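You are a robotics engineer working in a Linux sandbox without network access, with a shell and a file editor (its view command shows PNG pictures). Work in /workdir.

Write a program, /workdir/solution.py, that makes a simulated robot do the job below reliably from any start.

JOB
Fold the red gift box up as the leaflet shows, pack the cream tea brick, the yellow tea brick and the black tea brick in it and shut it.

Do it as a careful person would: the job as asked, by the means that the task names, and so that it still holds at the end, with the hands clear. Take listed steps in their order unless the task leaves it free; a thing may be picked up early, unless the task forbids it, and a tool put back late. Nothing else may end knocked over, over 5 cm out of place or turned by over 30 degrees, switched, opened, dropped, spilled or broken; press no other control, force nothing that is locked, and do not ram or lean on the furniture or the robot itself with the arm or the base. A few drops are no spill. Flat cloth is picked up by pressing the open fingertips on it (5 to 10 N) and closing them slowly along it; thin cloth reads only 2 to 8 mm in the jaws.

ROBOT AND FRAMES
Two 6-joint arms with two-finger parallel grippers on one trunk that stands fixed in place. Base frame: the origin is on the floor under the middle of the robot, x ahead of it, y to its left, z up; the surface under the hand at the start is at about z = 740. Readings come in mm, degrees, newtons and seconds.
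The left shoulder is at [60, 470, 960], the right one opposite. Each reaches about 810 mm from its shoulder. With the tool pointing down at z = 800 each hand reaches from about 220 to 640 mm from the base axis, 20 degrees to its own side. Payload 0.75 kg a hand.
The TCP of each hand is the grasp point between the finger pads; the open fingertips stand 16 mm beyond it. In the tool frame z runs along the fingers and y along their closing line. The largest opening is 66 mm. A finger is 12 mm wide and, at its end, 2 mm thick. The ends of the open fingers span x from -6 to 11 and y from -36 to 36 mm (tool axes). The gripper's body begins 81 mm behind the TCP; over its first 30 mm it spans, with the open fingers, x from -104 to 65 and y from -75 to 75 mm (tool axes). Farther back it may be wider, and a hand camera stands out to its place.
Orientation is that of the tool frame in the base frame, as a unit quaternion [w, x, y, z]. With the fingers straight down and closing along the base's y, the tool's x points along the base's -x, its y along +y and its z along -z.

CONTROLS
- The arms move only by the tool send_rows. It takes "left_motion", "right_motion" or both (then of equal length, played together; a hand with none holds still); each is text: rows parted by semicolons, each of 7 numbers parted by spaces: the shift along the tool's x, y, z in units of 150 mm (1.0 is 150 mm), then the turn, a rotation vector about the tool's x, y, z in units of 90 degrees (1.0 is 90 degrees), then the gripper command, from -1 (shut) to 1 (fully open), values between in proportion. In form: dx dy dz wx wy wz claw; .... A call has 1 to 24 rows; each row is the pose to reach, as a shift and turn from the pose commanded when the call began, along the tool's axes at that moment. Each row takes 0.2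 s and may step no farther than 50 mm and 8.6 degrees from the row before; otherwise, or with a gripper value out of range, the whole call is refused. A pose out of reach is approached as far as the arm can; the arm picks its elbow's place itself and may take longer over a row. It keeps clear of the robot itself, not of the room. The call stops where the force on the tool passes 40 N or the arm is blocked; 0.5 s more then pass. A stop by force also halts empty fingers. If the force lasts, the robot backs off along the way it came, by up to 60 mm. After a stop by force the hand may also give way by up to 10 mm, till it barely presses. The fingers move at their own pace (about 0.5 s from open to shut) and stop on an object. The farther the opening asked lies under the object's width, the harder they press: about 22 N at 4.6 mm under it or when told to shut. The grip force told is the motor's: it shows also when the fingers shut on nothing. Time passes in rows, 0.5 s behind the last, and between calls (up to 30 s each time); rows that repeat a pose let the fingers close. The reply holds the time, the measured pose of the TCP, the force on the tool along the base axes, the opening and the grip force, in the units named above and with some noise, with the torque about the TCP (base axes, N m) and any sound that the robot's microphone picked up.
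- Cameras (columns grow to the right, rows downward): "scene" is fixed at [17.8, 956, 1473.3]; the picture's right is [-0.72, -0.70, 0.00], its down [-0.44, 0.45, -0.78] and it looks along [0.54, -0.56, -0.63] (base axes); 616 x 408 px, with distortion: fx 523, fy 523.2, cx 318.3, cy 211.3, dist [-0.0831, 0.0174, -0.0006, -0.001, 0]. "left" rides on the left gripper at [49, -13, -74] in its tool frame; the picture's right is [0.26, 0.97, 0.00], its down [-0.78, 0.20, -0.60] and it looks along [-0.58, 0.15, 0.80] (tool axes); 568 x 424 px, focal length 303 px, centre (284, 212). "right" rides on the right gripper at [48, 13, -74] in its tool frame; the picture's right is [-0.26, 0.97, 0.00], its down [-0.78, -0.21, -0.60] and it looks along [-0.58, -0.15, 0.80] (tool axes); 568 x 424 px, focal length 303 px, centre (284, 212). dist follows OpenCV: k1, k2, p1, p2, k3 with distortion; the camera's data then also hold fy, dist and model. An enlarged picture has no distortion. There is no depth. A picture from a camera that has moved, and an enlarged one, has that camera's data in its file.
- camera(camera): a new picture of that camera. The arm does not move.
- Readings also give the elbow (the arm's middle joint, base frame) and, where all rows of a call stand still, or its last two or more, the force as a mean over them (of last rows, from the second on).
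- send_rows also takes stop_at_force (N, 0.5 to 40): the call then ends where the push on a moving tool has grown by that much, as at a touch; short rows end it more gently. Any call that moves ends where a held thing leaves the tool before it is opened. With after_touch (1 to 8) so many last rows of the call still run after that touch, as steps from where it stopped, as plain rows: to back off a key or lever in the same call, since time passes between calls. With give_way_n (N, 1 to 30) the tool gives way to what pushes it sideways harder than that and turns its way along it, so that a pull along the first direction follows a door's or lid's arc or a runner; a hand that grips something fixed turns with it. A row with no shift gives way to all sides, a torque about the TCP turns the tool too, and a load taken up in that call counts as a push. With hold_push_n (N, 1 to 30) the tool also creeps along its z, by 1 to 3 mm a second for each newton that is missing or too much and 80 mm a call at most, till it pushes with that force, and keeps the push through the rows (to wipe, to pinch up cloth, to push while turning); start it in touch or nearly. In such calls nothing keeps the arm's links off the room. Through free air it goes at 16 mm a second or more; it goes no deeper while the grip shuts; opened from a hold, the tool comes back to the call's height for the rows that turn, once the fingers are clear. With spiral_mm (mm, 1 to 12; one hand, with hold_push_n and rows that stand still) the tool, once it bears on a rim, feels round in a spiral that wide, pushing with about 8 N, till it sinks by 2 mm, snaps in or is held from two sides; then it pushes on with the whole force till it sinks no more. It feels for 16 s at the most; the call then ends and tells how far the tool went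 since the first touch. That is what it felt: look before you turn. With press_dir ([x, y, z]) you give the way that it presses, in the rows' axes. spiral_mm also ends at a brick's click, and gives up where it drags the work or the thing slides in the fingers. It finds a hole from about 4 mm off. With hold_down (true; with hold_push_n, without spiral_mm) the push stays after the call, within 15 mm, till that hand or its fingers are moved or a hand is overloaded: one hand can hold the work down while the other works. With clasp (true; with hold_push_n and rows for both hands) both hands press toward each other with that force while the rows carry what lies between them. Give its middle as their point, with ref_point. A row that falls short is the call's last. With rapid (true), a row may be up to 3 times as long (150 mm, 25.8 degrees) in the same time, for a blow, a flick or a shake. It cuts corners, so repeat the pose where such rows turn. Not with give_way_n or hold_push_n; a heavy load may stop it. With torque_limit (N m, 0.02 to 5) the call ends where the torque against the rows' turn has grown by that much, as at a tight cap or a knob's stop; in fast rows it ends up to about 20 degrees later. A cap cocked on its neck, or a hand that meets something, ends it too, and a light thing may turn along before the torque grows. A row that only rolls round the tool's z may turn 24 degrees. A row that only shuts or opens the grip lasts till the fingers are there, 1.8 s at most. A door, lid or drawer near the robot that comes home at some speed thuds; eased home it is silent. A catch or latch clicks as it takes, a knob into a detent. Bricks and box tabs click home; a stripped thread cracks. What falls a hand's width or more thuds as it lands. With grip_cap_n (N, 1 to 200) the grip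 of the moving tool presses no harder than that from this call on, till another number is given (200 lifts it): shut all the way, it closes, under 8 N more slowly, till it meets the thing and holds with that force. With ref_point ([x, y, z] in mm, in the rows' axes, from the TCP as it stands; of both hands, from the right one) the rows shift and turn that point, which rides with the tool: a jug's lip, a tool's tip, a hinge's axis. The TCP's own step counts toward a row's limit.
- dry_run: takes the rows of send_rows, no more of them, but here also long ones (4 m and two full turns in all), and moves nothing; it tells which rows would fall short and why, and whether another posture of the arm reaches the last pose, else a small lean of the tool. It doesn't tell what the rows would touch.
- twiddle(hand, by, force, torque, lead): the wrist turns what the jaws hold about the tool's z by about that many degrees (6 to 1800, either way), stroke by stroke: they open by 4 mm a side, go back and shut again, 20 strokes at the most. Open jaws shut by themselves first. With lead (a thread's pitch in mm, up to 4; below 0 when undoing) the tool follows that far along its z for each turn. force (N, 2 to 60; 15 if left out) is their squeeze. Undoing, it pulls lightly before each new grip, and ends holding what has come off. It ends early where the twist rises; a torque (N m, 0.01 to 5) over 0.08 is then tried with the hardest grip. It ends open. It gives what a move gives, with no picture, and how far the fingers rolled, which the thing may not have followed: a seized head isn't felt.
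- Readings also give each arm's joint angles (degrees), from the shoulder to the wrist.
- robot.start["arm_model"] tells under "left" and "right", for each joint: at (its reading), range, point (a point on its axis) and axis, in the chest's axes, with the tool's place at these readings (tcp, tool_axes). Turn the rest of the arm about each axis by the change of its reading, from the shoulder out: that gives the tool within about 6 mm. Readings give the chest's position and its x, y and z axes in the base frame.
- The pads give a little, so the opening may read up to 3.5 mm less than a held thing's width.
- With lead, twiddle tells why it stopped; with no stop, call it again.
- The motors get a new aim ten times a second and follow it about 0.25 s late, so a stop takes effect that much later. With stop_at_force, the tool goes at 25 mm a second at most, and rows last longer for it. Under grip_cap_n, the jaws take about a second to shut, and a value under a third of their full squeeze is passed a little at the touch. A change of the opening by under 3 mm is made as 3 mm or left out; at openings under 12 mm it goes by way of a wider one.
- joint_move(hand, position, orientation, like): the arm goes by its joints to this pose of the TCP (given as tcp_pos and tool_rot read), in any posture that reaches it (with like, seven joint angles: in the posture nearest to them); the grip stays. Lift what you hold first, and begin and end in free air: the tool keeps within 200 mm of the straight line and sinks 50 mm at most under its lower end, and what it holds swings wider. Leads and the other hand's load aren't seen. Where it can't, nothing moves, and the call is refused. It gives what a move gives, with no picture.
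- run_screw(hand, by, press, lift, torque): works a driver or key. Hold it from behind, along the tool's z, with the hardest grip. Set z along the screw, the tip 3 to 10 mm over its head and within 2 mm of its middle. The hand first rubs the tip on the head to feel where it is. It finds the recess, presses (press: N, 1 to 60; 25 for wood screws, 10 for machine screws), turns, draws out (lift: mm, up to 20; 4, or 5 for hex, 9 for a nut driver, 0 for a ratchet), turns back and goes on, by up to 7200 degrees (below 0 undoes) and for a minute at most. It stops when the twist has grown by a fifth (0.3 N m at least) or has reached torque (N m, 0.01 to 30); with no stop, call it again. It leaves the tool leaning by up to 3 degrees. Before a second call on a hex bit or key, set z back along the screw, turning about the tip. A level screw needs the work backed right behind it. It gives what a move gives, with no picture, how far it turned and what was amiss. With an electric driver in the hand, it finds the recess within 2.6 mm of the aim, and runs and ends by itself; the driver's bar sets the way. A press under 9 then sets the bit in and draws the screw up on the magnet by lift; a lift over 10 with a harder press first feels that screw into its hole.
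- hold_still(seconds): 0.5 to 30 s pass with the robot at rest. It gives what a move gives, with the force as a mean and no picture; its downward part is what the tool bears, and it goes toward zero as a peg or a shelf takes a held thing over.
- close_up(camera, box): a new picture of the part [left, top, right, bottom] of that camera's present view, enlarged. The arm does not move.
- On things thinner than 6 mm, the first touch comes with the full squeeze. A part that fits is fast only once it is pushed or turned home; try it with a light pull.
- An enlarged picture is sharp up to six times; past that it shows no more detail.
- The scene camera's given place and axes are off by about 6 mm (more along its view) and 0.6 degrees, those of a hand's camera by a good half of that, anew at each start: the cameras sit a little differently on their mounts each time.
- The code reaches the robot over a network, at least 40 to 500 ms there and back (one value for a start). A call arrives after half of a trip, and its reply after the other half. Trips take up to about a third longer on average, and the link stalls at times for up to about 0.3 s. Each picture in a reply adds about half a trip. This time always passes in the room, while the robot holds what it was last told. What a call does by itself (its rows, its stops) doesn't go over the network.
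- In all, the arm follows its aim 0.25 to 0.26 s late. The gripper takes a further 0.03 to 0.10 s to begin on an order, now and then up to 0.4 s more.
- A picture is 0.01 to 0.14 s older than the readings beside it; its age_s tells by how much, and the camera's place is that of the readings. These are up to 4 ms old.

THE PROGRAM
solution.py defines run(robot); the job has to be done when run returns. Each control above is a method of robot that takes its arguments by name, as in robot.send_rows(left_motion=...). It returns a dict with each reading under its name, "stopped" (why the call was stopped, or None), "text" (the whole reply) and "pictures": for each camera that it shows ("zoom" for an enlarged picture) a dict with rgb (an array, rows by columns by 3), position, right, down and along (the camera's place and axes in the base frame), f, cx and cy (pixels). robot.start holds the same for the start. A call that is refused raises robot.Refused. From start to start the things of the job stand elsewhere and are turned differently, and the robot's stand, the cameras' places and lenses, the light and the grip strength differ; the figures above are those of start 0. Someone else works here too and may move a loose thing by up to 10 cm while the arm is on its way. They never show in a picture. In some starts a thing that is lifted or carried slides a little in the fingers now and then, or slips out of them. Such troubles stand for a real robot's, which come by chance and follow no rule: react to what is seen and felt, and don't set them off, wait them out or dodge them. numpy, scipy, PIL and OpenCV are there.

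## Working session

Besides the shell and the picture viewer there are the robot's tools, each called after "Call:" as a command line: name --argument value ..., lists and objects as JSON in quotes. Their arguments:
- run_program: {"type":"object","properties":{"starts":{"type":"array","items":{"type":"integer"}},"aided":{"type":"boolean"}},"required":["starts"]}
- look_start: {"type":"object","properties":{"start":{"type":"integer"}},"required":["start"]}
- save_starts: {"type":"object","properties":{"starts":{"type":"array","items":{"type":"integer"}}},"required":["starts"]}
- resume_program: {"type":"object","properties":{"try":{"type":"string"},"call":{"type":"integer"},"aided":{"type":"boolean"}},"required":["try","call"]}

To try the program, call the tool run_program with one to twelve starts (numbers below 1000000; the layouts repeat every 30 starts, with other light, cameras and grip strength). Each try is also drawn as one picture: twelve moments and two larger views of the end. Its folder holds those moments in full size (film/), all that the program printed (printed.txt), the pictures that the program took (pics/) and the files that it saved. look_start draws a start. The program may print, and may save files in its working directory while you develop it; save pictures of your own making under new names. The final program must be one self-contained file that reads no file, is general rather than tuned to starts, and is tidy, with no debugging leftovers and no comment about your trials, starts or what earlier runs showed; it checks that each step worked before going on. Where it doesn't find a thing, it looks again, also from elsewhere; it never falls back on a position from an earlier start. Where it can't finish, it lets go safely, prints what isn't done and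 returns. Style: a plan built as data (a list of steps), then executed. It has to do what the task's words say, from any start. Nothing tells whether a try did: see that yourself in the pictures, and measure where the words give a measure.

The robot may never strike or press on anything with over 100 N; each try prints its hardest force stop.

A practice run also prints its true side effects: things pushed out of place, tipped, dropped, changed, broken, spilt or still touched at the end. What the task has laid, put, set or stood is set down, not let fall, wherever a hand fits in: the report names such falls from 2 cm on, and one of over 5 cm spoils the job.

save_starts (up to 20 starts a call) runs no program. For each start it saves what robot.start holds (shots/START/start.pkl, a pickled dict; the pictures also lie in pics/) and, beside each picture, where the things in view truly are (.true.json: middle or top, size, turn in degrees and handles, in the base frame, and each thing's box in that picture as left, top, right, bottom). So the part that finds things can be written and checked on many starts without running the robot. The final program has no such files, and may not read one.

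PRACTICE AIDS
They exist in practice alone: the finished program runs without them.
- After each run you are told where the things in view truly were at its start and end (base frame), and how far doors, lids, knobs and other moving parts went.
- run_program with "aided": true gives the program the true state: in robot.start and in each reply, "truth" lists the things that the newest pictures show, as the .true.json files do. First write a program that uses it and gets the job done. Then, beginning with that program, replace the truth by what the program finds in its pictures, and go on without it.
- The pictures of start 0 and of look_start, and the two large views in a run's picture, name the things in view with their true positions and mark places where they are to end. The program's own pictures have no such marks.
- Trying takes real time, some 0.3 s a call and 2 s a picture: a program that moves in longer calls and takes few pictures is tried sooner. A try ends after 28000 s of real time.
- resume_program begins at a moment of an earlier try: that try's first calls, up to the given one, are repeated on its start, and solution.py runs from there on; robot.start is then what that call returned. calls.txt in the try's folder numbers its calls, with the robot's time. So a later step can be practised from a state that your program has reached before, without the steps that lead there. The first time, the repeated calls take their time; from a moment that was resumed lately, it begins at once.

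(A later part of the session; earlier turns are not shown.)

```bash
cd /workdir && cat src/e_arm.py src/f_belief.py src/g_rig.py
```

```text
# ---------------------------------------------------------------- the arms

HANDS = ("left", "right")
OTHER = {"left": "right", "right": "left"}
SIGN = {"left": -1, "right": 1}                 # along the box's U
FULL_OPENING = 66.0
JOINTS = [0, 1, 3, 4, 5, 6]
UPPER_ARM, FOREARM, HAND = np.array([59.55, 0, 300.0]), 300.0, 199.7
TOOL_AT_ZERO = np.array([[0.0, 0, 1], [0, 1, 0], [-1, 0, 0]])
TIP = np.array([3.2, 0.0, 16.0])                # the middle between the fingertips, in the tool frame


def from_reading(position, quaternion):
    w, x, y, z = quaternion
    return pose(Rotation.from_quat([x, y, z, w]).as_matrix(), position)


def camera_mount(hand):
    side = 1 if hand == "left" else -1
    return pose(spin(2, -90 - 14.88 * side) @ spin(0, 36.6) @ spin(2, 180), (48.55, -12.9 * side, -74.8))


def finger_hull(side, opening):
    """The corners of one finger in the tool frame."""
    rings = [(16, -1.7, 8.1, 0, 2), (-39, -21, 19.5, 5, 26), (-56, -28, 27, 7, 27), (-81, -22, 22, 9, 30)]
    return np.array([(x, side * (opening / 2 + y), z) for z, x0, x1, y0, y1 in rings for x in (x0, x1) for y in (y0, y1)])


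def block(xs, ys, zs):
    return np.array([(x, y, z) for x in xs for y in ys for z in zs], float)


HAND_BLOCKS = [block((-36, 36), (-75, 75), (-112, -81)), block((34, 65), (-28, 28), (-92, -62)),
               block((-135, -75), (-25, 25), (-150, -92)), block((-80, 30), (-32, 32), (-215, -110))]


class Chain:
    """The six joints of one arm."""

    def __init__(self, hand, start):
        model = start["arm_model"][hand]
        self.mirror = -1 if hand == "left" else 1
        self.shoulder = np.add(start["chest position"], model["point"][1])
        self.range = np.array(model["range"])[JOINTS]

    def forward(self, q):
        """The tool's pose, and a point on each joint's axis with its direction."""
        m = self.mirror
        R1 = spin(2, m * q[0])
        R3 = R1 @ spin(1, q[1] + q[2] - 90)
        R4 = R3 @ spin(0, m * q[3])
        R5 = R4 @ spin(1, q[4])
        elbow = self.shoulder + R1 @ spin(1, q[1]) @ UPPER_ARM
        wrist = elbow + FOREARM * R3[:, 0]
        return (pose(R5 @ spin(0, m * q[5]) @ TOOL_AT_ZERO, wrist + HAND * R5[:, 0]),
                np.array([self.shoulder, self.shoulder, elbow, wrist, wrist, wrist]),
                np.array([m * UP, R1[:, 1], R1[:, 1], m * R3[:, 0], R4[:, 1], m * R5[:, 0]]))

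    def inverse(self, T):
        """The joint angles for a pose, elbow up and wrist bent down, and their least distance from a limit."""
        m, upper = self.mirror, np.linalg.norm(UPPER_ARM)
        wrist = T[:3, 3] - HAND * T[:3, 2] - self.shoulder
        far = np.linalg.norm(wrist)
        excess = max(far - upper - FOREARM, 0)
        bend = np.arccos(np.clip((far ** 2 - upper ** 2 - FOREARM ** 2) / (2 * upper * FOREARM), -1, 1))
        lean = np.arctan2(np.hypot(*wrist[:2]), wrist[2]) - np.arctan2(FOREARM * np.sin(bend), upper + FOREARM * np.cos(bend))
        crank = np.arctan2(UPPER_ARM[0], UPPER_ARM[2])
        q = np.degrees([m * np.arctan2(wrist[1], wrist[0]), lean - crank, bend + crank, 0, 0, 0])
        W = (spin(2, m * q[0]) @ spin(1, q[1] + q[2] - 90)).T @ T[:3, :3] @ TOOL_AT_ZERO.T
        q[3:] = np.degrees([m * np.arctan2(W[1, 0], -W[2, 0]), np.arccos(np.clip(W[0, 0], -1, 1)), m * np.arctan2(W[0, 1], W[0, 2])])
        room = min((q - self.range[:, 0]).min(), (self.range[:, 1] - q).min(), np.degrees(bend) - 10 - excess, q[4] - 8)
        return q, float(room)

    def load(self, q):
        """The torque (N m) of the arm's weight on each joint."""
        T, points, directions = self.forward(q)
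        torque = np.zeros(6)
        for middle, weight, joints in (((points[1] + points[2]) / 2, 8.8, 2), ((points[2] + points[3]) / 2, 8.8, 4),
                                       ((points[3] + T[:3, 3]) / 2 - 12 * T[:3, 0], 9.8, 6)):
            lever = middle - points[:joints]
            torque[:joints] += weight * (lever[:, 0] * directions[:joints, 1] - lever[:, 1] * directions[:joints, 0]) / 1000
        return torque

    def hulls(self, q, opening):
        """Convex parts that enclose the arm; the first two are the fingers."""
        T, points, directions = self.forward(q)
        parts = [apply(T, part) for part in [finger_hull(1, opening), finger_hull(-1, opening)] + HAND_BLOCKS]
        for a, b in ((points[1], points[2]), (points[2], points[3])):
            link = pose(axes(b - a, directions[1]), a)
            parts.append(apply(link, block((-45, 45), (-50, 50), (-40, np.linalg.norm(b - a) + 30))))
        return parts


# ---------------------------------------------------------------- what is known

TABLE = 740.0


def carries(fold, name):
    return name is not None and (name == fold or carries(fold, PANELS[name].parent))


CARRIES = np.array([[carries(fold, name) for fold in FOLDS] for name in PANELS], float)


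def turn_effect(point, axis):
    """What one degree about an axis does to all points, as a shift at the origin and a turn."""
    turn = np.radians(axis)
    return np.r_[np.cross(point, turn), turn]


def pose_effects(T):
    return np.column_stack([np.r_[a, 0, 0, 0] for a in T[:3, :3].T] + [turn_effect(T[:3, 3], a) for a in T[:3, :3].T])


class Belief:
    """A Kalman filter over the errors of arms and cameras, the box's pose and its fold angles."""

    GIVING = [1, 2, 4]

    def __init__(self, chains):
        spreads = {"scene": [6, 6, 10, 0.6, 0.6, 0.6], "table": [3], "box": [0] * 6, "folds": [0] * len(FOLDS)}
        for hand in HANDS:
            spreads[hand + " joints"] = [2, 1, 1, 3, 3, 3]
            spreads[hand + " give"] = [0.04, 0.06, 0.2]
            spreads[hand + " mount"] = [2.5, 2.5, 3.5, 0.35, 0.35, 0.35]
        ends = np.cumsum([len(s) for s in spreads.values()])
        self.at = {name: np.arange(end - len(s), end) for (name, s), end in zip(spreads.items(), ends)}
        self.prior = np.concatenate(list(spreads.values()))
        self.chains = chains
        self.forget()

    def forget(self):
        self.x, self.P = np.zeros(len(self.prior)), np.diag(self.prior ** 2.0)
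        self.x[self.at["table"]] = TABLE

    @property
    def state(self):
        return self.x.copy(), self.P.copy()

    @state.setter
    def state(self, state):
        self.x, self.P = (part.copy() for part in state)

    @property
    def table(self):
        return float(self.x[self.at["table"]][0])

    @property
    def box(self):
        x, y, yaw, lift, roll, pitch = self.x[self.at["box"]]
        return flat(x, y, yaw, self.table + lift) @ pose(spin(0, roll) @ spin(1, pitch))

    @property
    def angles(self):
        return dict(zip(FOLDS, self.x[self.at["folds"]]))

    def loosen(self, part, spread):
        self.P[self.at[part], self.at[part]] += np.square(spread)

    def reset(self, index, value, spread):
        self.x[index] = value
        self.P[index, :] = self.P[:, index] = 0
        self.P[index, index] = np.square(spread)

    def set_box(self, T, mm, degrees):
        self.reset(self.at["box"], [T[0, 3], T[1, 3], yaw_of(T), 0, 0, 0], [mm, mm, degrees, 0.05, 0.02, 0.02])

    def set_fold(self, fold, angle, spread):
        self.reset(self.at["folds"][FOLDS.index(fold)], angle, spread)

    def joint_error(self, hand, q):
        error = self.x[self.at[hand + " joints"]].copy()
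        error[self.GIVING] += self.x[self.at[hand + " give"]] * self.extra_load(hand, q)
        return error

    def extra_load(self, hand, q):
        return self.chains[hand].load(q)[self.GIVING] - [9, 4, 0]

    def tool(self, hand, q):
        """Where the tool truly is when its joints read q."""
        return self.chains[hand].forward(q + self.joint_error(hand, q))[0]

    def camera(self, view):
        """The true pose of a picture's camera, and how each unknown moves it."""
        effects = np.zeros((6, len(self.x)))
        if view.name == "scene":
            T = view.read @ twist(self.x[self.at["scene"]])
            effects[:, self.at["scene"]] = pose_effects(T)
            return T, effects
        hand, chain = view.name, self.chains[view.name]
        q = chain.inverse(view.read @ inv(camera_mount(hand)))[0]
        tool, points, directions = chain.forward(q + self.joint_error(hand, q))
        T = tool @ camera_mount(hand) @ twist(self.x[self.at[hand + " mount"]])
        joints = np.column_stack([turn_effect(p, d) for p, d in zip(points, directions)])
        effects[:, self.at[hand + " joints"]] = joints
        effects[:, self.at[hand + " give"]] = joints[:, self.GIVING] * self.extra_load(hand, q)
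        effects[:, self.at[hand + " mount"]] = pose_effects(T)
        return T, effects

    @staticmethod
    def levers(view, camera, points, normal):
        """Pixels of points, and how far a shift and a turn of them moves each along its normal in the picture."""
        seen = apply(inv(camera), points)
        pull = normal * view.f / seen[:, 2:]
        pull = np.c_[pull, -np.sum(pull * seen[:, :2], 1) / seen[:, 2]] @ camera[:3, :3].T
        return view.project(seen), np.c_[pull, np.cross(points, pull)]

    def rim_misses(self, view, wobble, match):
        """How far (pixels) matched rim points lie off their targets, and the slopes of that."""
        index, normal, target = match
        points, owners = RIM[index], RIM_OWNER[index]
        camera, effects = self.camera(view)
        camera, box, poses = camera @ twist(wobble), self.box, panel_poses(self.angles)
        pixels, levers = self.levers(view, camera, apply(box, place_points(poses, points, owners)), normal)
        effects = -effects
        effects[2, self.at["table"]] = 1
        effects[:, self.at["box"]] = pose_effects(flat(*box[:2, 3], 0, box[2, 3]))[:, [0, 1, 5, 2, 3, 4]]
        effects[:, self.at["box"][4:]] = pose_effects(box)[:, 3:5]
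        creases = [(box @ poses[fold], PANELS[fold]) for fold in FOLDS]
        effects[:, self.at["folds"]] = np.column_stack([turn_effect(apply(T, p.pivot), T[:3, :3] @ p.axis) for T, p in creases])
        slopes = levers @ effects
        slopes[:, self.at["folds"]] *= CARRIES[owners]
        return np.sum((pixels - target) * normal, 1), slopes, -levers @ pose_effects(camera)

    def see_box(self, views, reaches=(28, 28, 20, 14, 9, 6, 4, 3)):
        """Takes in pictures of the box; returns the share of the rim in sight that is where the model puts it."""
        n, mean = len(self.x), self.x.copy()
        wobble = np.tile([0.4, 0.4, 0.4, 0.08, 0.08, 0.08], len(views))
        prior = linalg.block_diag(self.P, np.diag(wobble ** 2))
        values, vectors = np.linalg.eigh(prior)
        root = vectors * np.sqrt(np.maximum(values, 0))
        z, matches = np.zeros(len(prior)), []
        for reach in reaches:
            for turn in range(3):
                change = root @ z
                self.x, wobbles = mean + change[:n], change[n:].reshape(-1, 6)
                if turn == 0:
                    matches = [match_rim(view, inv(self.box) @ self.camera(view)[0] @ twist(w), self.angles, reach)
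                               for view, w in zip(views, wobbles)]
                H, g, misses = np.eye(len(z)), z.copy(), []
                for k, view in enumerate(views):
                    miss, slopes, own = self.rim_misses(view, wobbles[k], matches[k][0])
                    J = slopes @ root[:n] + own @ root[n + 6 * k:n + 6 * k + 6]
                    width = np.clip(np.linalg.norm(J, axis=1), 0.8, max(reach / 4, 0.8))
                    weight = 1 / (1 + (miss / width) ** 2) ** 2 / (1.5 * width) ** 2
                    H += J.T @ (weight[:, None] * J)
                    g += J.T @ (weight * miss)
                    misses.append(miss)
                z = z - np.linalg.solve(H, g)
        self.x = mean + (root @ z)[:n]
        self.P = root[:n] @ np.linalg.solve(H, root[:n].T)
        tried, met = np.zeros(len(PANELS)), np.zeros(len(PANELS))
        for (match, sought), miss in zip(matches, misses):
            tried += np.bincount(sought, minlength=len(PANELS))
            met += np.bincount(RIM_OWNER[match[0]][np.abs(miss) < 1.5], minlength=len(PANELS))
        return met, tried

    def update(self, miss, slopes, noise):
        gain = np.linalg.solve(slopes @ self.P @ slopes.T + np.diag(np.square(noise)), slopes @ self.P).T
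        self.x = self.x - gain @ miss
        self.P = self.P - gain @ slopes @ self.P

    def see_fingers(self, view):
        """Finds how the camera sits on its mount from the outline of the open fingers."""
        index = self.at[view.name + " mount"]
        edges = [((-1.68, 33, 15.9), (-0.349, 0.094, -1), np.arange(3, 45, 2.0)), ((-1.68, 33, 15.9), (1, 0, 0), np.arange(2, 9.0)),
                 ((8.14, 35, 15.9), (0.206, 0.419, -1), np.arange(3, 36, 1.5))]
        rows = np.array([np.array([np.add(a, np.multiply(s, d)), d, (2, 42, -5)]) * [1, side, 1]
                         for side in (1, -1) for a, d, steps in edges for s in steps])
        points, along, core = rows[:, 0], rows[:, 1], rows[:, 2]
        mean, P, brightness = self.x.copy(), self.P.copy(), view.smooth.max(2)
        for reach in (22, 22, 12, 6, 3, 3):
            camera = camera_mount(view.name) @ twist(self.x[index])
            pixels, ahead, middle = (view.project(apply(inv(camera), p)) for p in (points, points + along, core))
            normal = (ahead - pixels)[:, ::-1] * [1, -1]
            normal *= np.sign(np.sum((pixels - middle) * normal, 1, keepdims=True)) / np.linalg.norm(normal, axis=1, keepdims=True)
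            steps = np.arange(-reach - 0.5, reach + 0.51, 0.25)
            profile = view.sample(brightness, pixels[:, None] + steps[:, None] * normal[:, None])
            rise = profile[:, 4:] - profile[:, :-4]
            miss = -steps[2:-2][np.argmax(rise / (profile[:, :-4] + 30) ** 0.3, 1)]
            slopes = np.zeros((len(miss), len(mean)))
            slopes[:, index] = -self.levers(view, camera, points, normal)[1] @ pose_effects(camera)
            noise = np.maximum(reach / 3, 1.5) * (1 + (4 * miss / reach) ** 2) + 100 * (rise.max(1) < 4)
            before = miss + slopes @ (mean - self.x)
            self.x, self.P = mean.copy(), P.copy()
            self.update(before, slopes, noise)
        return float(np.mean(np.abs(miss) < 1))


# ---------------------------------------------------------------- moving

SAG = np.array([0, 0.16, 0.06, 0.6, 0.1, 2.0])              # degrees for each N m of the arm's weight
SOFTNESS = np.array([0.15, 0.2, 0.14, 0.5, 0.2, 2.0])       # degrees for each N m from outside
STICTION = np.array([0.14, 0.45, 0.14, 0.14, 0.22, 0.16])   # degrees by which a joint trails without load
STICTION_LOAD = np.array([0, 0.075, 0.06, 0, 0, 0])
NO_PUSH = np.zeros(3)
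NO_CAP = 200

# A true pose of the tool, the opening there (None leaves it) and the force that the fingertips exert.
Way = namedtuple("Way", "pose opening push", defaults=(None, NO_PUSH))


def placed(T, ways):
    return [Way(T @ way.pose, way.opening, T[:3, :3] @ way.push) for way in ways]


def limited(force, most):
    return force * min(1.0, most / (np.linalg.norm(force) + 1e-9))


def pieces(A, B, mm, degrees):
    step = untwist(inv(A) @ B)
    return int(max(np.linalg.norm(step[:3]) / mm, np.linalg.norm(step[3:]) / degrees)) + 1


class Arm:
    """Turns wanted true poses into aims that allow for the arm's errors, sag and friction."""

    def __init__(self, hand, chain, belief, start):
        self.hand, self.chain, self.belief = hand, chain, belief
        self.note(start)
        self.sent, self.opening = self.q.copy(), FULL_OPENING
        self.aim = None                         # the pose that the robot holds as its command
        self.trend, self.bias = np.zeros(6), np.zeros(6)
        self.pressing = 0.0                     # the force with which it holds the box down

    def note(self, reply):
        hand = self.hand
        self.q = self.chain.inverse(from_reading(reply[hand + "_tcp_pos"], reply[hand + "_tool_rot"]))[0]
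        self.joints = list(reply[hand + "_joint angles"])
        self.width = reply[hand + "_gripper_width"]

    @property
    def tool(self):
        return self.belief.tool(self.hand, self.q)

    @property
    def tip(self):
        return apply(self.tool, TIP)

    @property
    def goal(self):
        return self.belief.tool(self.hand, self.sent)

    def hulls(self):
        return self.chain.hulls(self.q + self.belief.joint_error(self.hand, self.q), self.width)

    def room(self, T):
        """By how many degrees the joints stay inside their ranges at this pose."""
        q, room = self.chain.inverse(T)
        reading = q - self.belief.joint_error(self.hand, q)
        return min(room, self.chain.inverse(self.chain.forward(reading)[0])[1])

    def reading_for(self, T):
        q, room = self.chain.inverse(T)
        if room < -6:
            raise Trouble(f"the {self.hand} hand does not reach {np.round(T[:3, 3])}")
        return q - self.belief.joint_error(self.hand, q)

    def levers(self, q):
        T, points, directions = self.chain.forward(q)
        return np.cross(directions, apply(T, TIP) - points) / 1000

    def stiffness(self):
        """The force (N) that each mm of lag of the fingertips stands for."""
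        J = self.levers(self.q)
        return np.linalg.inv(1000 * J.T @ (np.radians(SOFTNESS)[:, None] * J) + 0.1 * np.eye(3))

    def aim_for(self, q, push):
        """The pose to ask for next so that the joints come to this reading and push with this force."""
        load = self.chain.load(q)
        self.trend, self.sent = np.clip(self.trend + (q - self.sent) / 0.06, -1, 1), q
        friction = self.trend * (STICTION + STICTION_LOAD * np.abs(load))
        return self.chain.forward(q - SAG * load - self.bias + friction + SOFTNESS * (self.levers(q) @ push))[0]

    def track(self, ways, speed):
        """Rows (reading, opening, push) through these ways, at most `speed` mm apart."""
        start, was, rows = self.goal, self.opening, []
        for way in ways:
            opening = was if way.opening is None else min(way.opening, FULL_OPENING)
            count = pieces(start, way.pose, speed, speed / 3)
            rows += [(self.reading_for(blend(start, way.pose, s)), was + s * (opening - was), way.push)
                     for s in np.arange(1, count + 1) / count]
            start, was = way.pose, opening
        return rows

    def words(self, rows):
        """The text for rows of (aim, opening), which then count as sent."""
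        numbers = [np.r_[untwist(inv(self.aim) @ aim) / ([150] * 3 + [90] * 3), 2 * opening / FULL_OPENING - 1]
                   for aim, opening in rows]
        self.aim, self.opening = rows[-1]
        return "; ".join(" ".join(f"{value:.6f}" for value in row) for row in numbers)


class Rig:
    """The robot and what is known about it, the box and the bricks."""

    def __init__(self, robot):
        self.robot = robot
        chains = {hand: Chain(hand, robot.start) for hand in HANDS}
        self.belief = Belief(chains)
        self.arms = {hand: Arm(hand, chains[hand], self.belief, robot.start) for hand in HANDS}
        self.adrift = set(HANDS)                # hands whose command is only known roughly
        self.bricks = {}                        # the pose of each colour's brick as last seen
        self.clicks = 0
        for arm in self.arms.values():
            arm.aim = arm.chain.forward(arm.q)[0]

    def note(self, reply):
        for arm in self.arms.values():
            arm.note(reply)
        self.clicks += sum(line.count("click") for line in reply["text"].splitlines() if line.startswith("heard"))

    def anchor(self, hand):
        """Rows count from the robot's command, which a stop changes; a move by the joints sets it anew."""
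        arm = self.arms[hand]
        arm.sent, arm.trend = arm.q.copy(), np.zeros(6)
        aim = arm.aim_for(arm.sent, NO_PUSH)
        x, y, z, w = Rotation.from_matrix(aim[:3, :3]).as_quat().tolist()
        try:
            reply = self.robot.joint_move(hand=hand, position=aim[:3, 3].tolist(), orientation=[w, x, y, z], like=arm.joints)
            self.note(reply)
            done = not reply["stopped"]
        except self.robot.Refused:
            done = False
        arm.aim = aim if done else arm.chain.forward(arm.q)[0]
        self.adrift = self.adrift - {hand} if done else self.adrift | {hand}

    def play(self, tracks, cap=None):
        """Plays the rows of one or both hands together. A stop for something leaving the fingers does not end them."""
        count = max(len(track) for track in tracks.values())
        tracks = {hand: track + track[-1:] * (count - len(track)) for hand, track in tracks.items()}
        rows, last = [], {hand: self.arms[hand].aim for hand in tracks}
        for k in range(count):
            now = {hand: self.arms[hand].aim_for(track[k][0], track[k][2]) for hand, track in tracks.items()}
            parts = max(pieces(last[hand], now[hand], 48, 8) for hand in tracks)
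            rows += [(k, {hand: blend(last[hand], now[hand], (j + 1) / parts) for hand in tracks}) for j in range(parts)]
            last = now
        for first in range(0, len(rows), 20):
            batch = rows[first:first + 20]
            motions = {hand + "_motion": self.arms[hand].words([(aims[hand], track[k][1]) for k, aims in batch])
                       for hand, track in tracks.items()}
            reply = self.robot.send_rows(**motions, **({} if cap is None else {"grip_cap_n": cap}))
            self.note(reply)
            if reply["stopped"] or "out of reach" in reply["text"]:
                for hand in tracks:
                    self.anchor(hand)
                slip = re.search(r"stopped in row (\d+).*left the tool", reply["text"])
                if not slip:
                    raise Trouble(reply["stopped"] or "a hand fell short of its pose")
                k = batch[min(int(slip[1]), len(batch) - 1)][0]
                return self.play({hand: track[k:] for hand, track in tracks.items()})

    def go(self, hand, ways, speed=12.0, cap=None):
        """Moves a hand through ways of the base frame; a hand that holds the box down leans against its push."""
        tracks, holder = {hand: self.arms[hand].track(ways, speed)}, self.arms[OTHER[hand]]
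        if holder.pressing and cap is None:
            tracks[holder.hand] = [(holder.sent, holder.opening, limited(-0.6 * push * [1, 1, 0], 0.35 * holder.pressing)
                                    - holder.pressing * UP) for _, _, push in tracks[hand]]
        self.play(tracks, cap)

    def work(self, hand, ways, **how):
        """The same for ways of the box frame."""
        self.go(hand, placed(self.belief.box, ways), **how)

    def settle(self, hand, within=1.0):
        """In free air: trims the aim till the fingertips are where they were sent."""
        arm = self.arms[hand]
        for _ in range(3):
            if np.linalg.norm(arm.tip - apply(arm.goal, TIP)) < within:
                break
            error = arm.q - arm.sent
            arm.bias += np.clip(error, -0.5, 0.5) * (np.abs(error) > 0.06)
            arm.trend = np.where((error * arm.trend > 0) & (np.abs(error) > 0.12), -np.sign(error), arm.trend)
            self.play({hand: [(arm.sent, arm.opening, NO_PUSH)]})

    def swing(self, hand, goal, opening=None):
        """Goes by the joints to a pose, never lower than the lower end of the way."""
        if hand in self.adrift:
            self.anchor(hand)
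        arm = self.arms[hand]
        start, end, rows = arm.sent, arm.reading_for(goal), []
        level = min(apply(arm.goal, TIP)[2], apply(goal, TIP)[2])
        count = int(np.max(np.abs(end - start) / [4.5, 4.5, 4.5, 7, 7, 7.5])) + 2
        for s in np.arange(1, count + 1) / count:
            q = start + (end - start) * (2 * s + 1 - np.cos(np.pi * s)) / 4
            T = self.belief.tool(hand, q)
            raised = shift(max(level - apply(T, TIP)[2], 0) * UP) @ T
            if raised[2, 3] > T[2, 3] + 1 and arm.room(raised) > 0:
                q = arm.reading_for(raised)
            rows.append((q, arm.opening if opening is None else opening, NO_PUSH))
        self.play({hand: rows})
```

```bash
cd /workdir && cat src/h_look.py src/i_moves.py
```

```text
# ---------------------------------------------------------------- looking

STAND = block((-100, 180), (-600, 600), (800, 840))         # the plate that the arms stand on
WIDE, USUAL, CLOSE = (60, 45, 30, 20, 14, 9, 6, 4, 3), (28, 20, 14, 9, 6, 4, 3), (6, 4, 3)
GOOD_SHARE = 0.55
SEARCH_SPOTS = [(400, -110), (520, -60), (400, -250), (330, 20), (560, -200), (480, 100), (260, -160)]
CALIBRATION = [(340, 25, 0, 0), (280, 25, 0, 70), (260, 45, 40, 0), (280, 25, 0, -70), (260, 45, -40, 0)]


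def viewpoint(arm, target, far, tilt, veer=0.0, roll=0.0):
    """A pose from which the hand's camera sees a target from afar, looking outward from its shoulder."""
    out = bearing(target - arm.chain.shoulder)
    for more in range(12):
        way = out + veer * (1 - more / 11)
        R = rot(heading(way + 90), -min(tilt + 4 * more, 60)) @ axes(-UP, heading(way + 90))
        eye = target - (far + 12 * more) * R[:, 2]
        R = R @ spin(2, roll) @ spin(1, 18)
        T = pose(R, eye - R @ camera_mount(arm.hand)[:3, 3])
        if arm.room(T) > 5:
            return T
    raise Trouble(f"the {arm.hand} hand cannot look at {np.round(target)}")


def stow(rig, hand):
    """Takes a hand out of the other's way."""
    rig.swing(hand, pose(axes(-UP, V), (340, -SIGN[hand] * 420, TABLE + 270)), FULL_OPENING)


def take(rig, name):
    """A picture in which the arms, their stand and the bricks are marked as hiding what is behind them."""
    view = View(name, rig.robot.camera(camera=name)["pictures"][name])
    hulls = [part for hand, arm in rig.arms.items() for part in arm.hulls()[:2 if hand == name else None]]
    view.hide(rig.belief.camera(view)[0], hulls + [STAND])
    return view


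def take_of_box(rig, name):
    view = take(rig, name)
    view.hide(rig.belief.camera(view)[0], [apply(T, block((-23, 23), (-39, 39), (0, 19))) for T in rig.bricks.values()], 2)
    return view


def fit_box(belief, views, reaches):
    """Takes in pictures of the box if they agree with the model; returns how many rim points did."""
    before = belief.state
    met, tried = belief.see_box(views, reaches)
    if met.sum() < max(GOOD_SHARE * tried.sum(), 25):
        belief.state = before
        return 0
    return met.sum()


def seek_box(belief, views, near, radius):
    """Looks for the box anywhere round a point of the table."""
    before, fits = belief.state, []
    guesses = [T for view in views for T in search_box(view, belief.camera(view)[0], belief.angles, near, radius)]
    for guess in guesses:
        belief.set_box(guess, 12, 5)
        fits.append((fit_box(belief, views, USUAL), belief.state))
        belief.state = before
    met, state = max(fits, key=lambda fit: fit[0])
    if met > 80:
        belief.state = state
    return met > 80


def find_box(rig):
    """Looks with the fixed camera, then with the arms out of its way, then with the hands' cameras."""
    belief, middle = rig.belief, np.array([420, 150, rig.belief.table])
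    if seek_box(belief, [take_of_box(rig, "scene")], middle, 300):
        return
    for hand in HANDS:
        stow(rig, hand)
    if seek_box(belief, [take_of_box(rig, "scene")], middle, 300):
        return
    for hand, y in (("left", 220), ("left", 60), ("right", 0), ("left", 350)):
        spot = np.array([430, y, belief.table])
        rig.swing(hand, viewpoint(rig.arms[hand], spot, 380, 25))
        found = seek_box(belief, [take_of_box(rig, hand)], spot, 200)
        stow(rig, hand)
        if found:
            return
    raise Trouble("the red box is nowhere in sight")


def calibrate(rig, reaches=USUAL):
    """Each hand in turn looks at the blank in several postures, which shows the errors of its joints."""
    belief = rig.belief
    for hand in HANDS:
        stow(rig, hand)
    for hand in HANDS:
        good = 0
        for view in CALIBRATION:
            rig.swing(hand, viewpoint(rig.arms[hand], apply(belief.box, MIDDLE), *view))
            good += fit_box(belief, [take_of_box(rig, hand)], reaches) > 0
        stow(rig, hand)
        if good < len(CALIBRATION) - 1:
            raise Trouble(f"the pictures of the {hand} hand do not agree")


def get_bearings(rig):
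    """From no knowledge: finds how the cameras sit, where the blank lies and how the arms err."""
    rig.belief.forget()
    for hand in HANDS:
        rig.belief.see_fingers(View(hand, rig.robot.start["pictures"][hand]))
    find_box(rig)
    calibrate(rig, WIDE)


def look(rig, hand):
    """A last look from close by, which takes out what is left of the arm's error there."""
    rig.belief.loosen(hand + " joints", 0.1)
    rig.belief.loosen("box", [1, 1, 0.4, 0, 0, 0])
    if not fit_box(rig.belief, [take_of_box(rig, hand)], USUAL[1:]):
        raise Trouble("the box is not as it was last seen")


def agreement(belief, views, angles):
    """How well the box with these fold angles explains the pictures."""
    score = 0.0
    for view in views:
        (index, _, _), sought = match_rim(view, inv(belief.box) @ belief.camera(view)[0], angles, 2.5)
        score += 1.5 * len(index) - 0.5 * len(sought)
    return score


def survey(rig, folds=()):
    """Both hands step back and look at the box; these folds are sought over their whole range."""
    belief = rig.belief
    for attempt in range(2):
        for hand in HANDS:
            rig.swing(hand, viewpoint(rig.arms[hand], apply(belief.box, MIDDLE + 20 * UP), 400, 42), FULL_OPENING)
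            belief.loosen(hand + " joints", 0.05)
        views = [take_of_box(rig, hand) for hand in HANDS]
        belief.loosen("box", [6, 6, 2, 0, 0, 0])
        belief.loosen("folds", [0.05 if abs(angle) < 2 else 1.5 for angle in belief.angles.values()])
        before = belief.state
        if fit_box(belief, views, USUAL) or seek_box(belief, views, belief.box[:3, 3], 160):
            break
        if attempt:
            raise Trouble("the box does not look as it should")
        find_box(rig)
    angles, box = belief.angles, belief.box
    for fold in folds:
        angles[fold] = max([angles[fold], *range(0, 125, 4)], key=lambda angle: agreement(belief, views, {**angles, fold: angle}))
    if any(abs(angles[fold] - belief.angles[fold]) > 6 for fold in folds):
        belief.state = before
        belief.set_box(box, 2, 1)
        for fold in folds:
            belief.set_fold(fold, angles[fold], 3)
        belief.see_box(views, CLOSE)


def spot(rig, plane, radius):
    """The bricks that the right hand's camera sees on a plane."""
    view = take(rig, "right")
    found = spot_bricks(view, rig.belief.camera(view)[0], plane, radius)
    return {colour: T for colour, (_, T) in found.items()}


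def find_brick(rig, colour):
    """Where a brick lies; if that is not known, the right hand looks over the table from place to place."""
    for x, y in SEARCH_SPOTS:
        if colour in rig.bricks:
            break
        middle = np.array([x, y, rig.belief.table])
        stow(rig, "left")
        rig.swing("right", viewpoint(rig.arms["right"], middle, 320, 18), FULL_OPENING)
        rig.bricks = {**spot(rig, shift(middle), 230), **rig.bricks}
    if colour not in rig.bricks:
        raise Trouble(f"the {colour} brick is nowhere in sight")
    return rig.bricks[colour]


# ---------------------------------------------------------------- handling the box

HALF_TURN = about(TIP, UP, 180)
HAND_CORNERS = np.vstack(HAND_BLOCKS)
HUB = np.array([423.0, 30.0, 0.0])              # the blank's middle goes here to be turned

# Where closed fingertips press the box down; the hand leans toward a heading and is rolled about its axis.
Hold = namedtuple("Hold", "spot toward lean roll force")


def leaning(toward, lean, roll=0.0):
    """Axes of a hand that leans toward a heading; with no roll its fingers close along that heading."""
    return rot(heading(toward + 90), lean) @ axes(-UP, heading(toward + roll))


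def tip_at(R, point, opening=0.0):
    """The pose with the fingertip on the tool's +y side at a point."""
    return pose(R, point - R @ (TIP + opening / 2 * V))


def straddle(toward, lean, point, opening, push=NO_PUSH):
    """A leaning hand with its lower fingertip at a point."""
    return Way(tip_at(leaning(toward, lean), point, opening), opening, np.array(push, float))


def on_panel(name, angles, point):
    """Where a point of the flat blank comes to lie, kept off the table, and the way that its panel folds there."""
    T = panel_poses(angles)[name]
    return np.maximum(apply(T, point), [-np.inf, -np.inf, 1.5]), T[:3, 2]


def moved(way, by):
    return way._replace(pose=shift(by) @ way.pose)


def backed(way, by):
    return Way(way.pose @ shift(-by * UP), way.opening)


def handy(rig, hand, ways):
    """These ways of the box frame or the same with the tool half turned, whichever suits the joints."""
    arm = rig.arms[hand]

    def ease(option):
        poses = [rig.belief.box @ way.pose for way in option]
        return min(20, *map(arm.room, poses)) - max(abs(arm.chain.inverse(T)[0][5]) for T in poses) / 20

    return max((ways, [way._replace(pose=way.pose @ HALF_TURN) for way in ways]), key=ease)


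def raised(rig, hand, T):
    """A pose lifted clear of the box, leaning toward the shoulder where the arm needs that."""
    arm = rig.arms[hand]
    level = rig.belief.table + max(np.vstack(outlines(rig.belief.angles))[:, 2].max() + 55, 100)
    T = shift(max(level - apply(T, TIP)[2], 0) * UP) @ T
    for _ in range(10):
        if arm.room(T) > 3:
            break
        T = about(apply(T, TIP), np.cross(UP, arm.chain.shoulder - T[:3, 3]), 2) @ T
    return T


def rise(rig, hand):
    arm = rig.arms[hand]
    T = raised(rig, hand, arm.goal)
    if T[2, 3] > arm.goal[2, 3] + 2:
        rig.go(hand, [Way(T)], speed=25)


def travel(rig, hand, way):
    """Up, over the box and down to a way of the base frame."""
    rise(rig, hand)
    rig.swing(hand, raised(rig, hand, way.pose), way.opening)
    rig.go(hand, [Way(way.pose)], speed=18)


def approach(rig, hand, way):
    """Goes to a way of the box frame that is just short of the work, and looks."""
    travel(rig, hand, placed(rig.belief.box, [way])[0])
    look(rig, hand)


def withdraw(rig, hand, by=40):
    """Backs off along the fingers."""
    rig.arms[hand].pressing = 0.0
    rig.go(hand, [backed(Way(rig.arms[hand].goal), by)], speed=16)


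def hold(rig, hand, how):
    """Presses the box to the table."""
    way = Way(tip_at(leaning(how.toward, how.lean, how.roll), how.spot), 0)
    approach(rig, hand, moved(way, 14 * UP))
    rig.work(hand, [way._replace(push=-share * how.force * UP) for share in (0.5, 1)])
    rig.arms[hand].pressing = how.force


def pinch(rig, hand, way, widths, cap=NO_CAP):
    """Shuts the fingers at a way of the box frame and checks what they hold."""
    rig.work(hand, [way._replace(opening=0)] * 2, cap=cap)
    check_grip(rig, hand, widths)


def check_grip(rig, hand, widths):
    if not widths[0] < rig.arms[hand].width < widths[1]:
        raise Trouble(f"the {hand} hand does not hold what it should (opening {rig.arms[hand].width:.0f} mm)")


def release(rig, hand, opening):
    rig.go(hand, [Way(rig.arms[hand].goal, opening)] * 2, cap=NO_CAP)
    withdraw(rig, hand)


def follow(rig, hand, ways, chunk=3, within=3.0, tries=2, extra=NO_PUSH):
    """Follows ways of the box frame against a load: what the fingertips lag behind is added to the push."""
    arm, ways = rig.arms[hand], placed(rig.belief.box, ways)
    for first in range(0, len(ways), chunk):
        part = ways[first:first + chunk]
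        for _ in range(tries):
            pushed = [way._replace(push=limited(way.push + extra, 22)) for way in part]
            rig.go(hand, pushed)
            lag = apply(part[-1].pose, TIP) - arm.tip
            extra = pushed[-1].push - part[-1].push + 0.7 * arm.stiffness() @ lag
            if np.linalg.norm(lag) < within:
                break
            part = part[-1:]
    return extra


WALL_WIDTHS, EAR_WIDTHS = (0.6, 9), (35, 42.5)


def edge_grip(angles, name, v):
    """Fingers over the top edge of a raised side or ear."""
    s = np.sign(PANELS[name].pivot[0])
    return panel_poses(angles)[name] @ tip_at(axes(-s * U, UP), np.array([s * 127.2, v, MID]))


def pinch_edge(rig, hand, grip):
    approach(rig, hand, Way(shift(34 * UP) @ grip, 26))
    rig.work(hand, [Way(grip)])
    pinch(rig, hand, Way(grip), WALL_WIDTHS)


def ear_grip(side, lean):
    """Fingertips on the table at both edges of a flat back ear."""
    return tip_at(leaning(90, lean, 90), np.array([SIGN[side] * 124, 78, 5 * abs(np.sin(np.radians(lean)))]))


def pinch_ear(rig, hand, grip):
    """The inner fingertip slides over the back wall till it drops into the slit beside the ear."""
    tip = apply(grip, TIP)
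    tilted = Way(shift(2.3 * UP) @ about(tip, np.sign(tip[0]) * V, 1.7) @ grip, 53, -5 * UP)
    approach(rig, hand, Way(shift(22 * UP) @ grip, 53))
    rig.work(hand, [Way(shift(6 * UP) @ tilted.pose)])
    rig.settle(hand)
    rig.work(hand, [tilted] * 2 + [tilted._replace(opening=39.5)] * 4 + [Way(grip, 39.5, -5 * UP)] * 2, cap=18)
    pinch(rig, hand, Way(grip, 0, -4 * UP), EAR_WIDTHS, cap=18)


def has_space(T):
    """Whether the hand's body keeps clear of the table and of the robot's stand."""
    corners = apply(T, HAND_CORNERS)
    return corners[:, 2].min() > TABLE + 16 and not np.any((corners[:, 0] < 195) & (corners[:, 2] < TABLE + 105))


def box_path(start, goal):
    """Poses in small steps from start to goal; a large turn is made on the hub."""
    turn, ends = wrap(yaw_of(goal) - yaw_of(start)), [apply(T, MIDDLE) for T in (start, goal)]
    hub = HUB + ends[0][2] * UP
    stations = [(ends[0], 0)] + [(hub, 0), (hub, turn)] * (abs(turn) > 20) + [(ends[1], turn)]
    path = [start]
    for (a, yaw_a), (b, yaw_b) in zip(stations, stations[1:]):
        count = int(max(np.linalg.norm(b - a) / 12, abs(yaw_b - yaw_a) / 4)) + 1
        path += [pose(spin(2, yaw_of(start) + yaw_a + s * (yaw_b - yaw_a)), a + s * (b - a)) @ shift(-MIDDLE)
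                 for s in np.arange(1, count + 1) / count]
    return path


def handles(angles):
    """Grips to move the box by, the upright ones first: a side's wall once it stands, else its flat back ear."""
    for lean in (0, 12, -12, 22, -22) if angles["back"] < 15 else (0, -12, -22):
        for side in HANDS:
            stands = angles[side + " side"] > 60
            wall = edge_grip(angles, side + " side", 0)
            grip = about(apply(wall, TIP), -U, lean) @ wall if stands else ear_grip(side, lean)
            if stands or angles[side + " side"] < 20:
                yield from ((stands, T) for T in (grip, grip @ HALF_TURN))


def range_of(arm, path, grip):
    """Through how many poses of the box's path an arm can keep this grip."""
    roll = None
    for k, box in enumerate(path):
        T = box @ grip
        was, roll = roll, arm.chain.inverse(T)[0][5]
        if arm.room(T) < 4 or T[0, 3] < 280 or not has_space(T) or was is not None and abs(roll - was) > 90:
            return k
    return len(path)


def is_at(box, place, mm=15, degrees=5):
    return np.linalg.norm(apply(box, MIDDLE)[:2] - apply(place, MIDDLE)[:2]) < mm and abs(wrap(yaw_of(box) - yaw_of(place))) < degrees


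def bring(rig, place):
    """Slides and turns the box to a place, in as many pulls as the arms' reach calls for."""
    belief = rig.belief
    for _ in range(8):
        if is_at(belief.box, place):
            return
        goal = shift(belief.table * UP) @ place
        path = box_path(belief.box, goal)
        count, hand, stands, grip = max(((range_of(arm, path, grip), hand, stands, grip) for stands, grip in handles(belief.angles)
                                         for hand, arm in rig.arms.items()), key=lambda option: option[0])
        if count < min(4, len(path)):
            draw_near(rig, belief.box @ shift(MID * UP), HUB)
        else:
            stow(rig, OTHER[hand])
            (pinch_edge if stands else pinch_ear)(rig, hand, grip)
            path = [belief.box] + path[1:count]
            rig.go(hand, [Way(shift(2 * UP) @ box @ grip) for box in path] + [Way(path[-1] @ grip)], speed=16)
            belief.set_box(path[-1], 3, 2)
            release(rig, hand, rig.arms[hand].width + 16)
            rise(rig, hand)
        survey(rig)
    raise Trouble("the box does not come to its place")


def draw_near(rig, top, toward):
    """Drags a thing that no grip reaches toward a point, with the closed fingertips pressed on its top."""
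    point = top[:3, 3]
    hand = min(HANDS, key=lambda name: np.linalg.norm(point - rig.arms[name].chain.shoulder))
    arm, by = rig.arms[hand], limited((toward - point) * [1, 1, 0], 130)
    for lean in (20, 30, 40, 45):
        T = tip_at(leaning(bearing(arm.chain.shoulder - point), lean), point)
        T = min((T, T @ HALF_TURN), key=lambda option: -arm.room(option))
        if min(arm.room(shift(step) @ T) for step in (20 * UP, by)) > 2:
            break
    stow(rig, OTHER[hand])
    travel(rig, hand, Way(shift(12 * UP) @ T, 0))
    rig.go(hand, [Way(T, 0, -8 * UP), Way(T, 0, -15 * UP), Way(shift(by) @ T, 0, -15 * UP + 6 * unit(by))])
    withdraw(rig, hand)
    rise(rig, hand)
```

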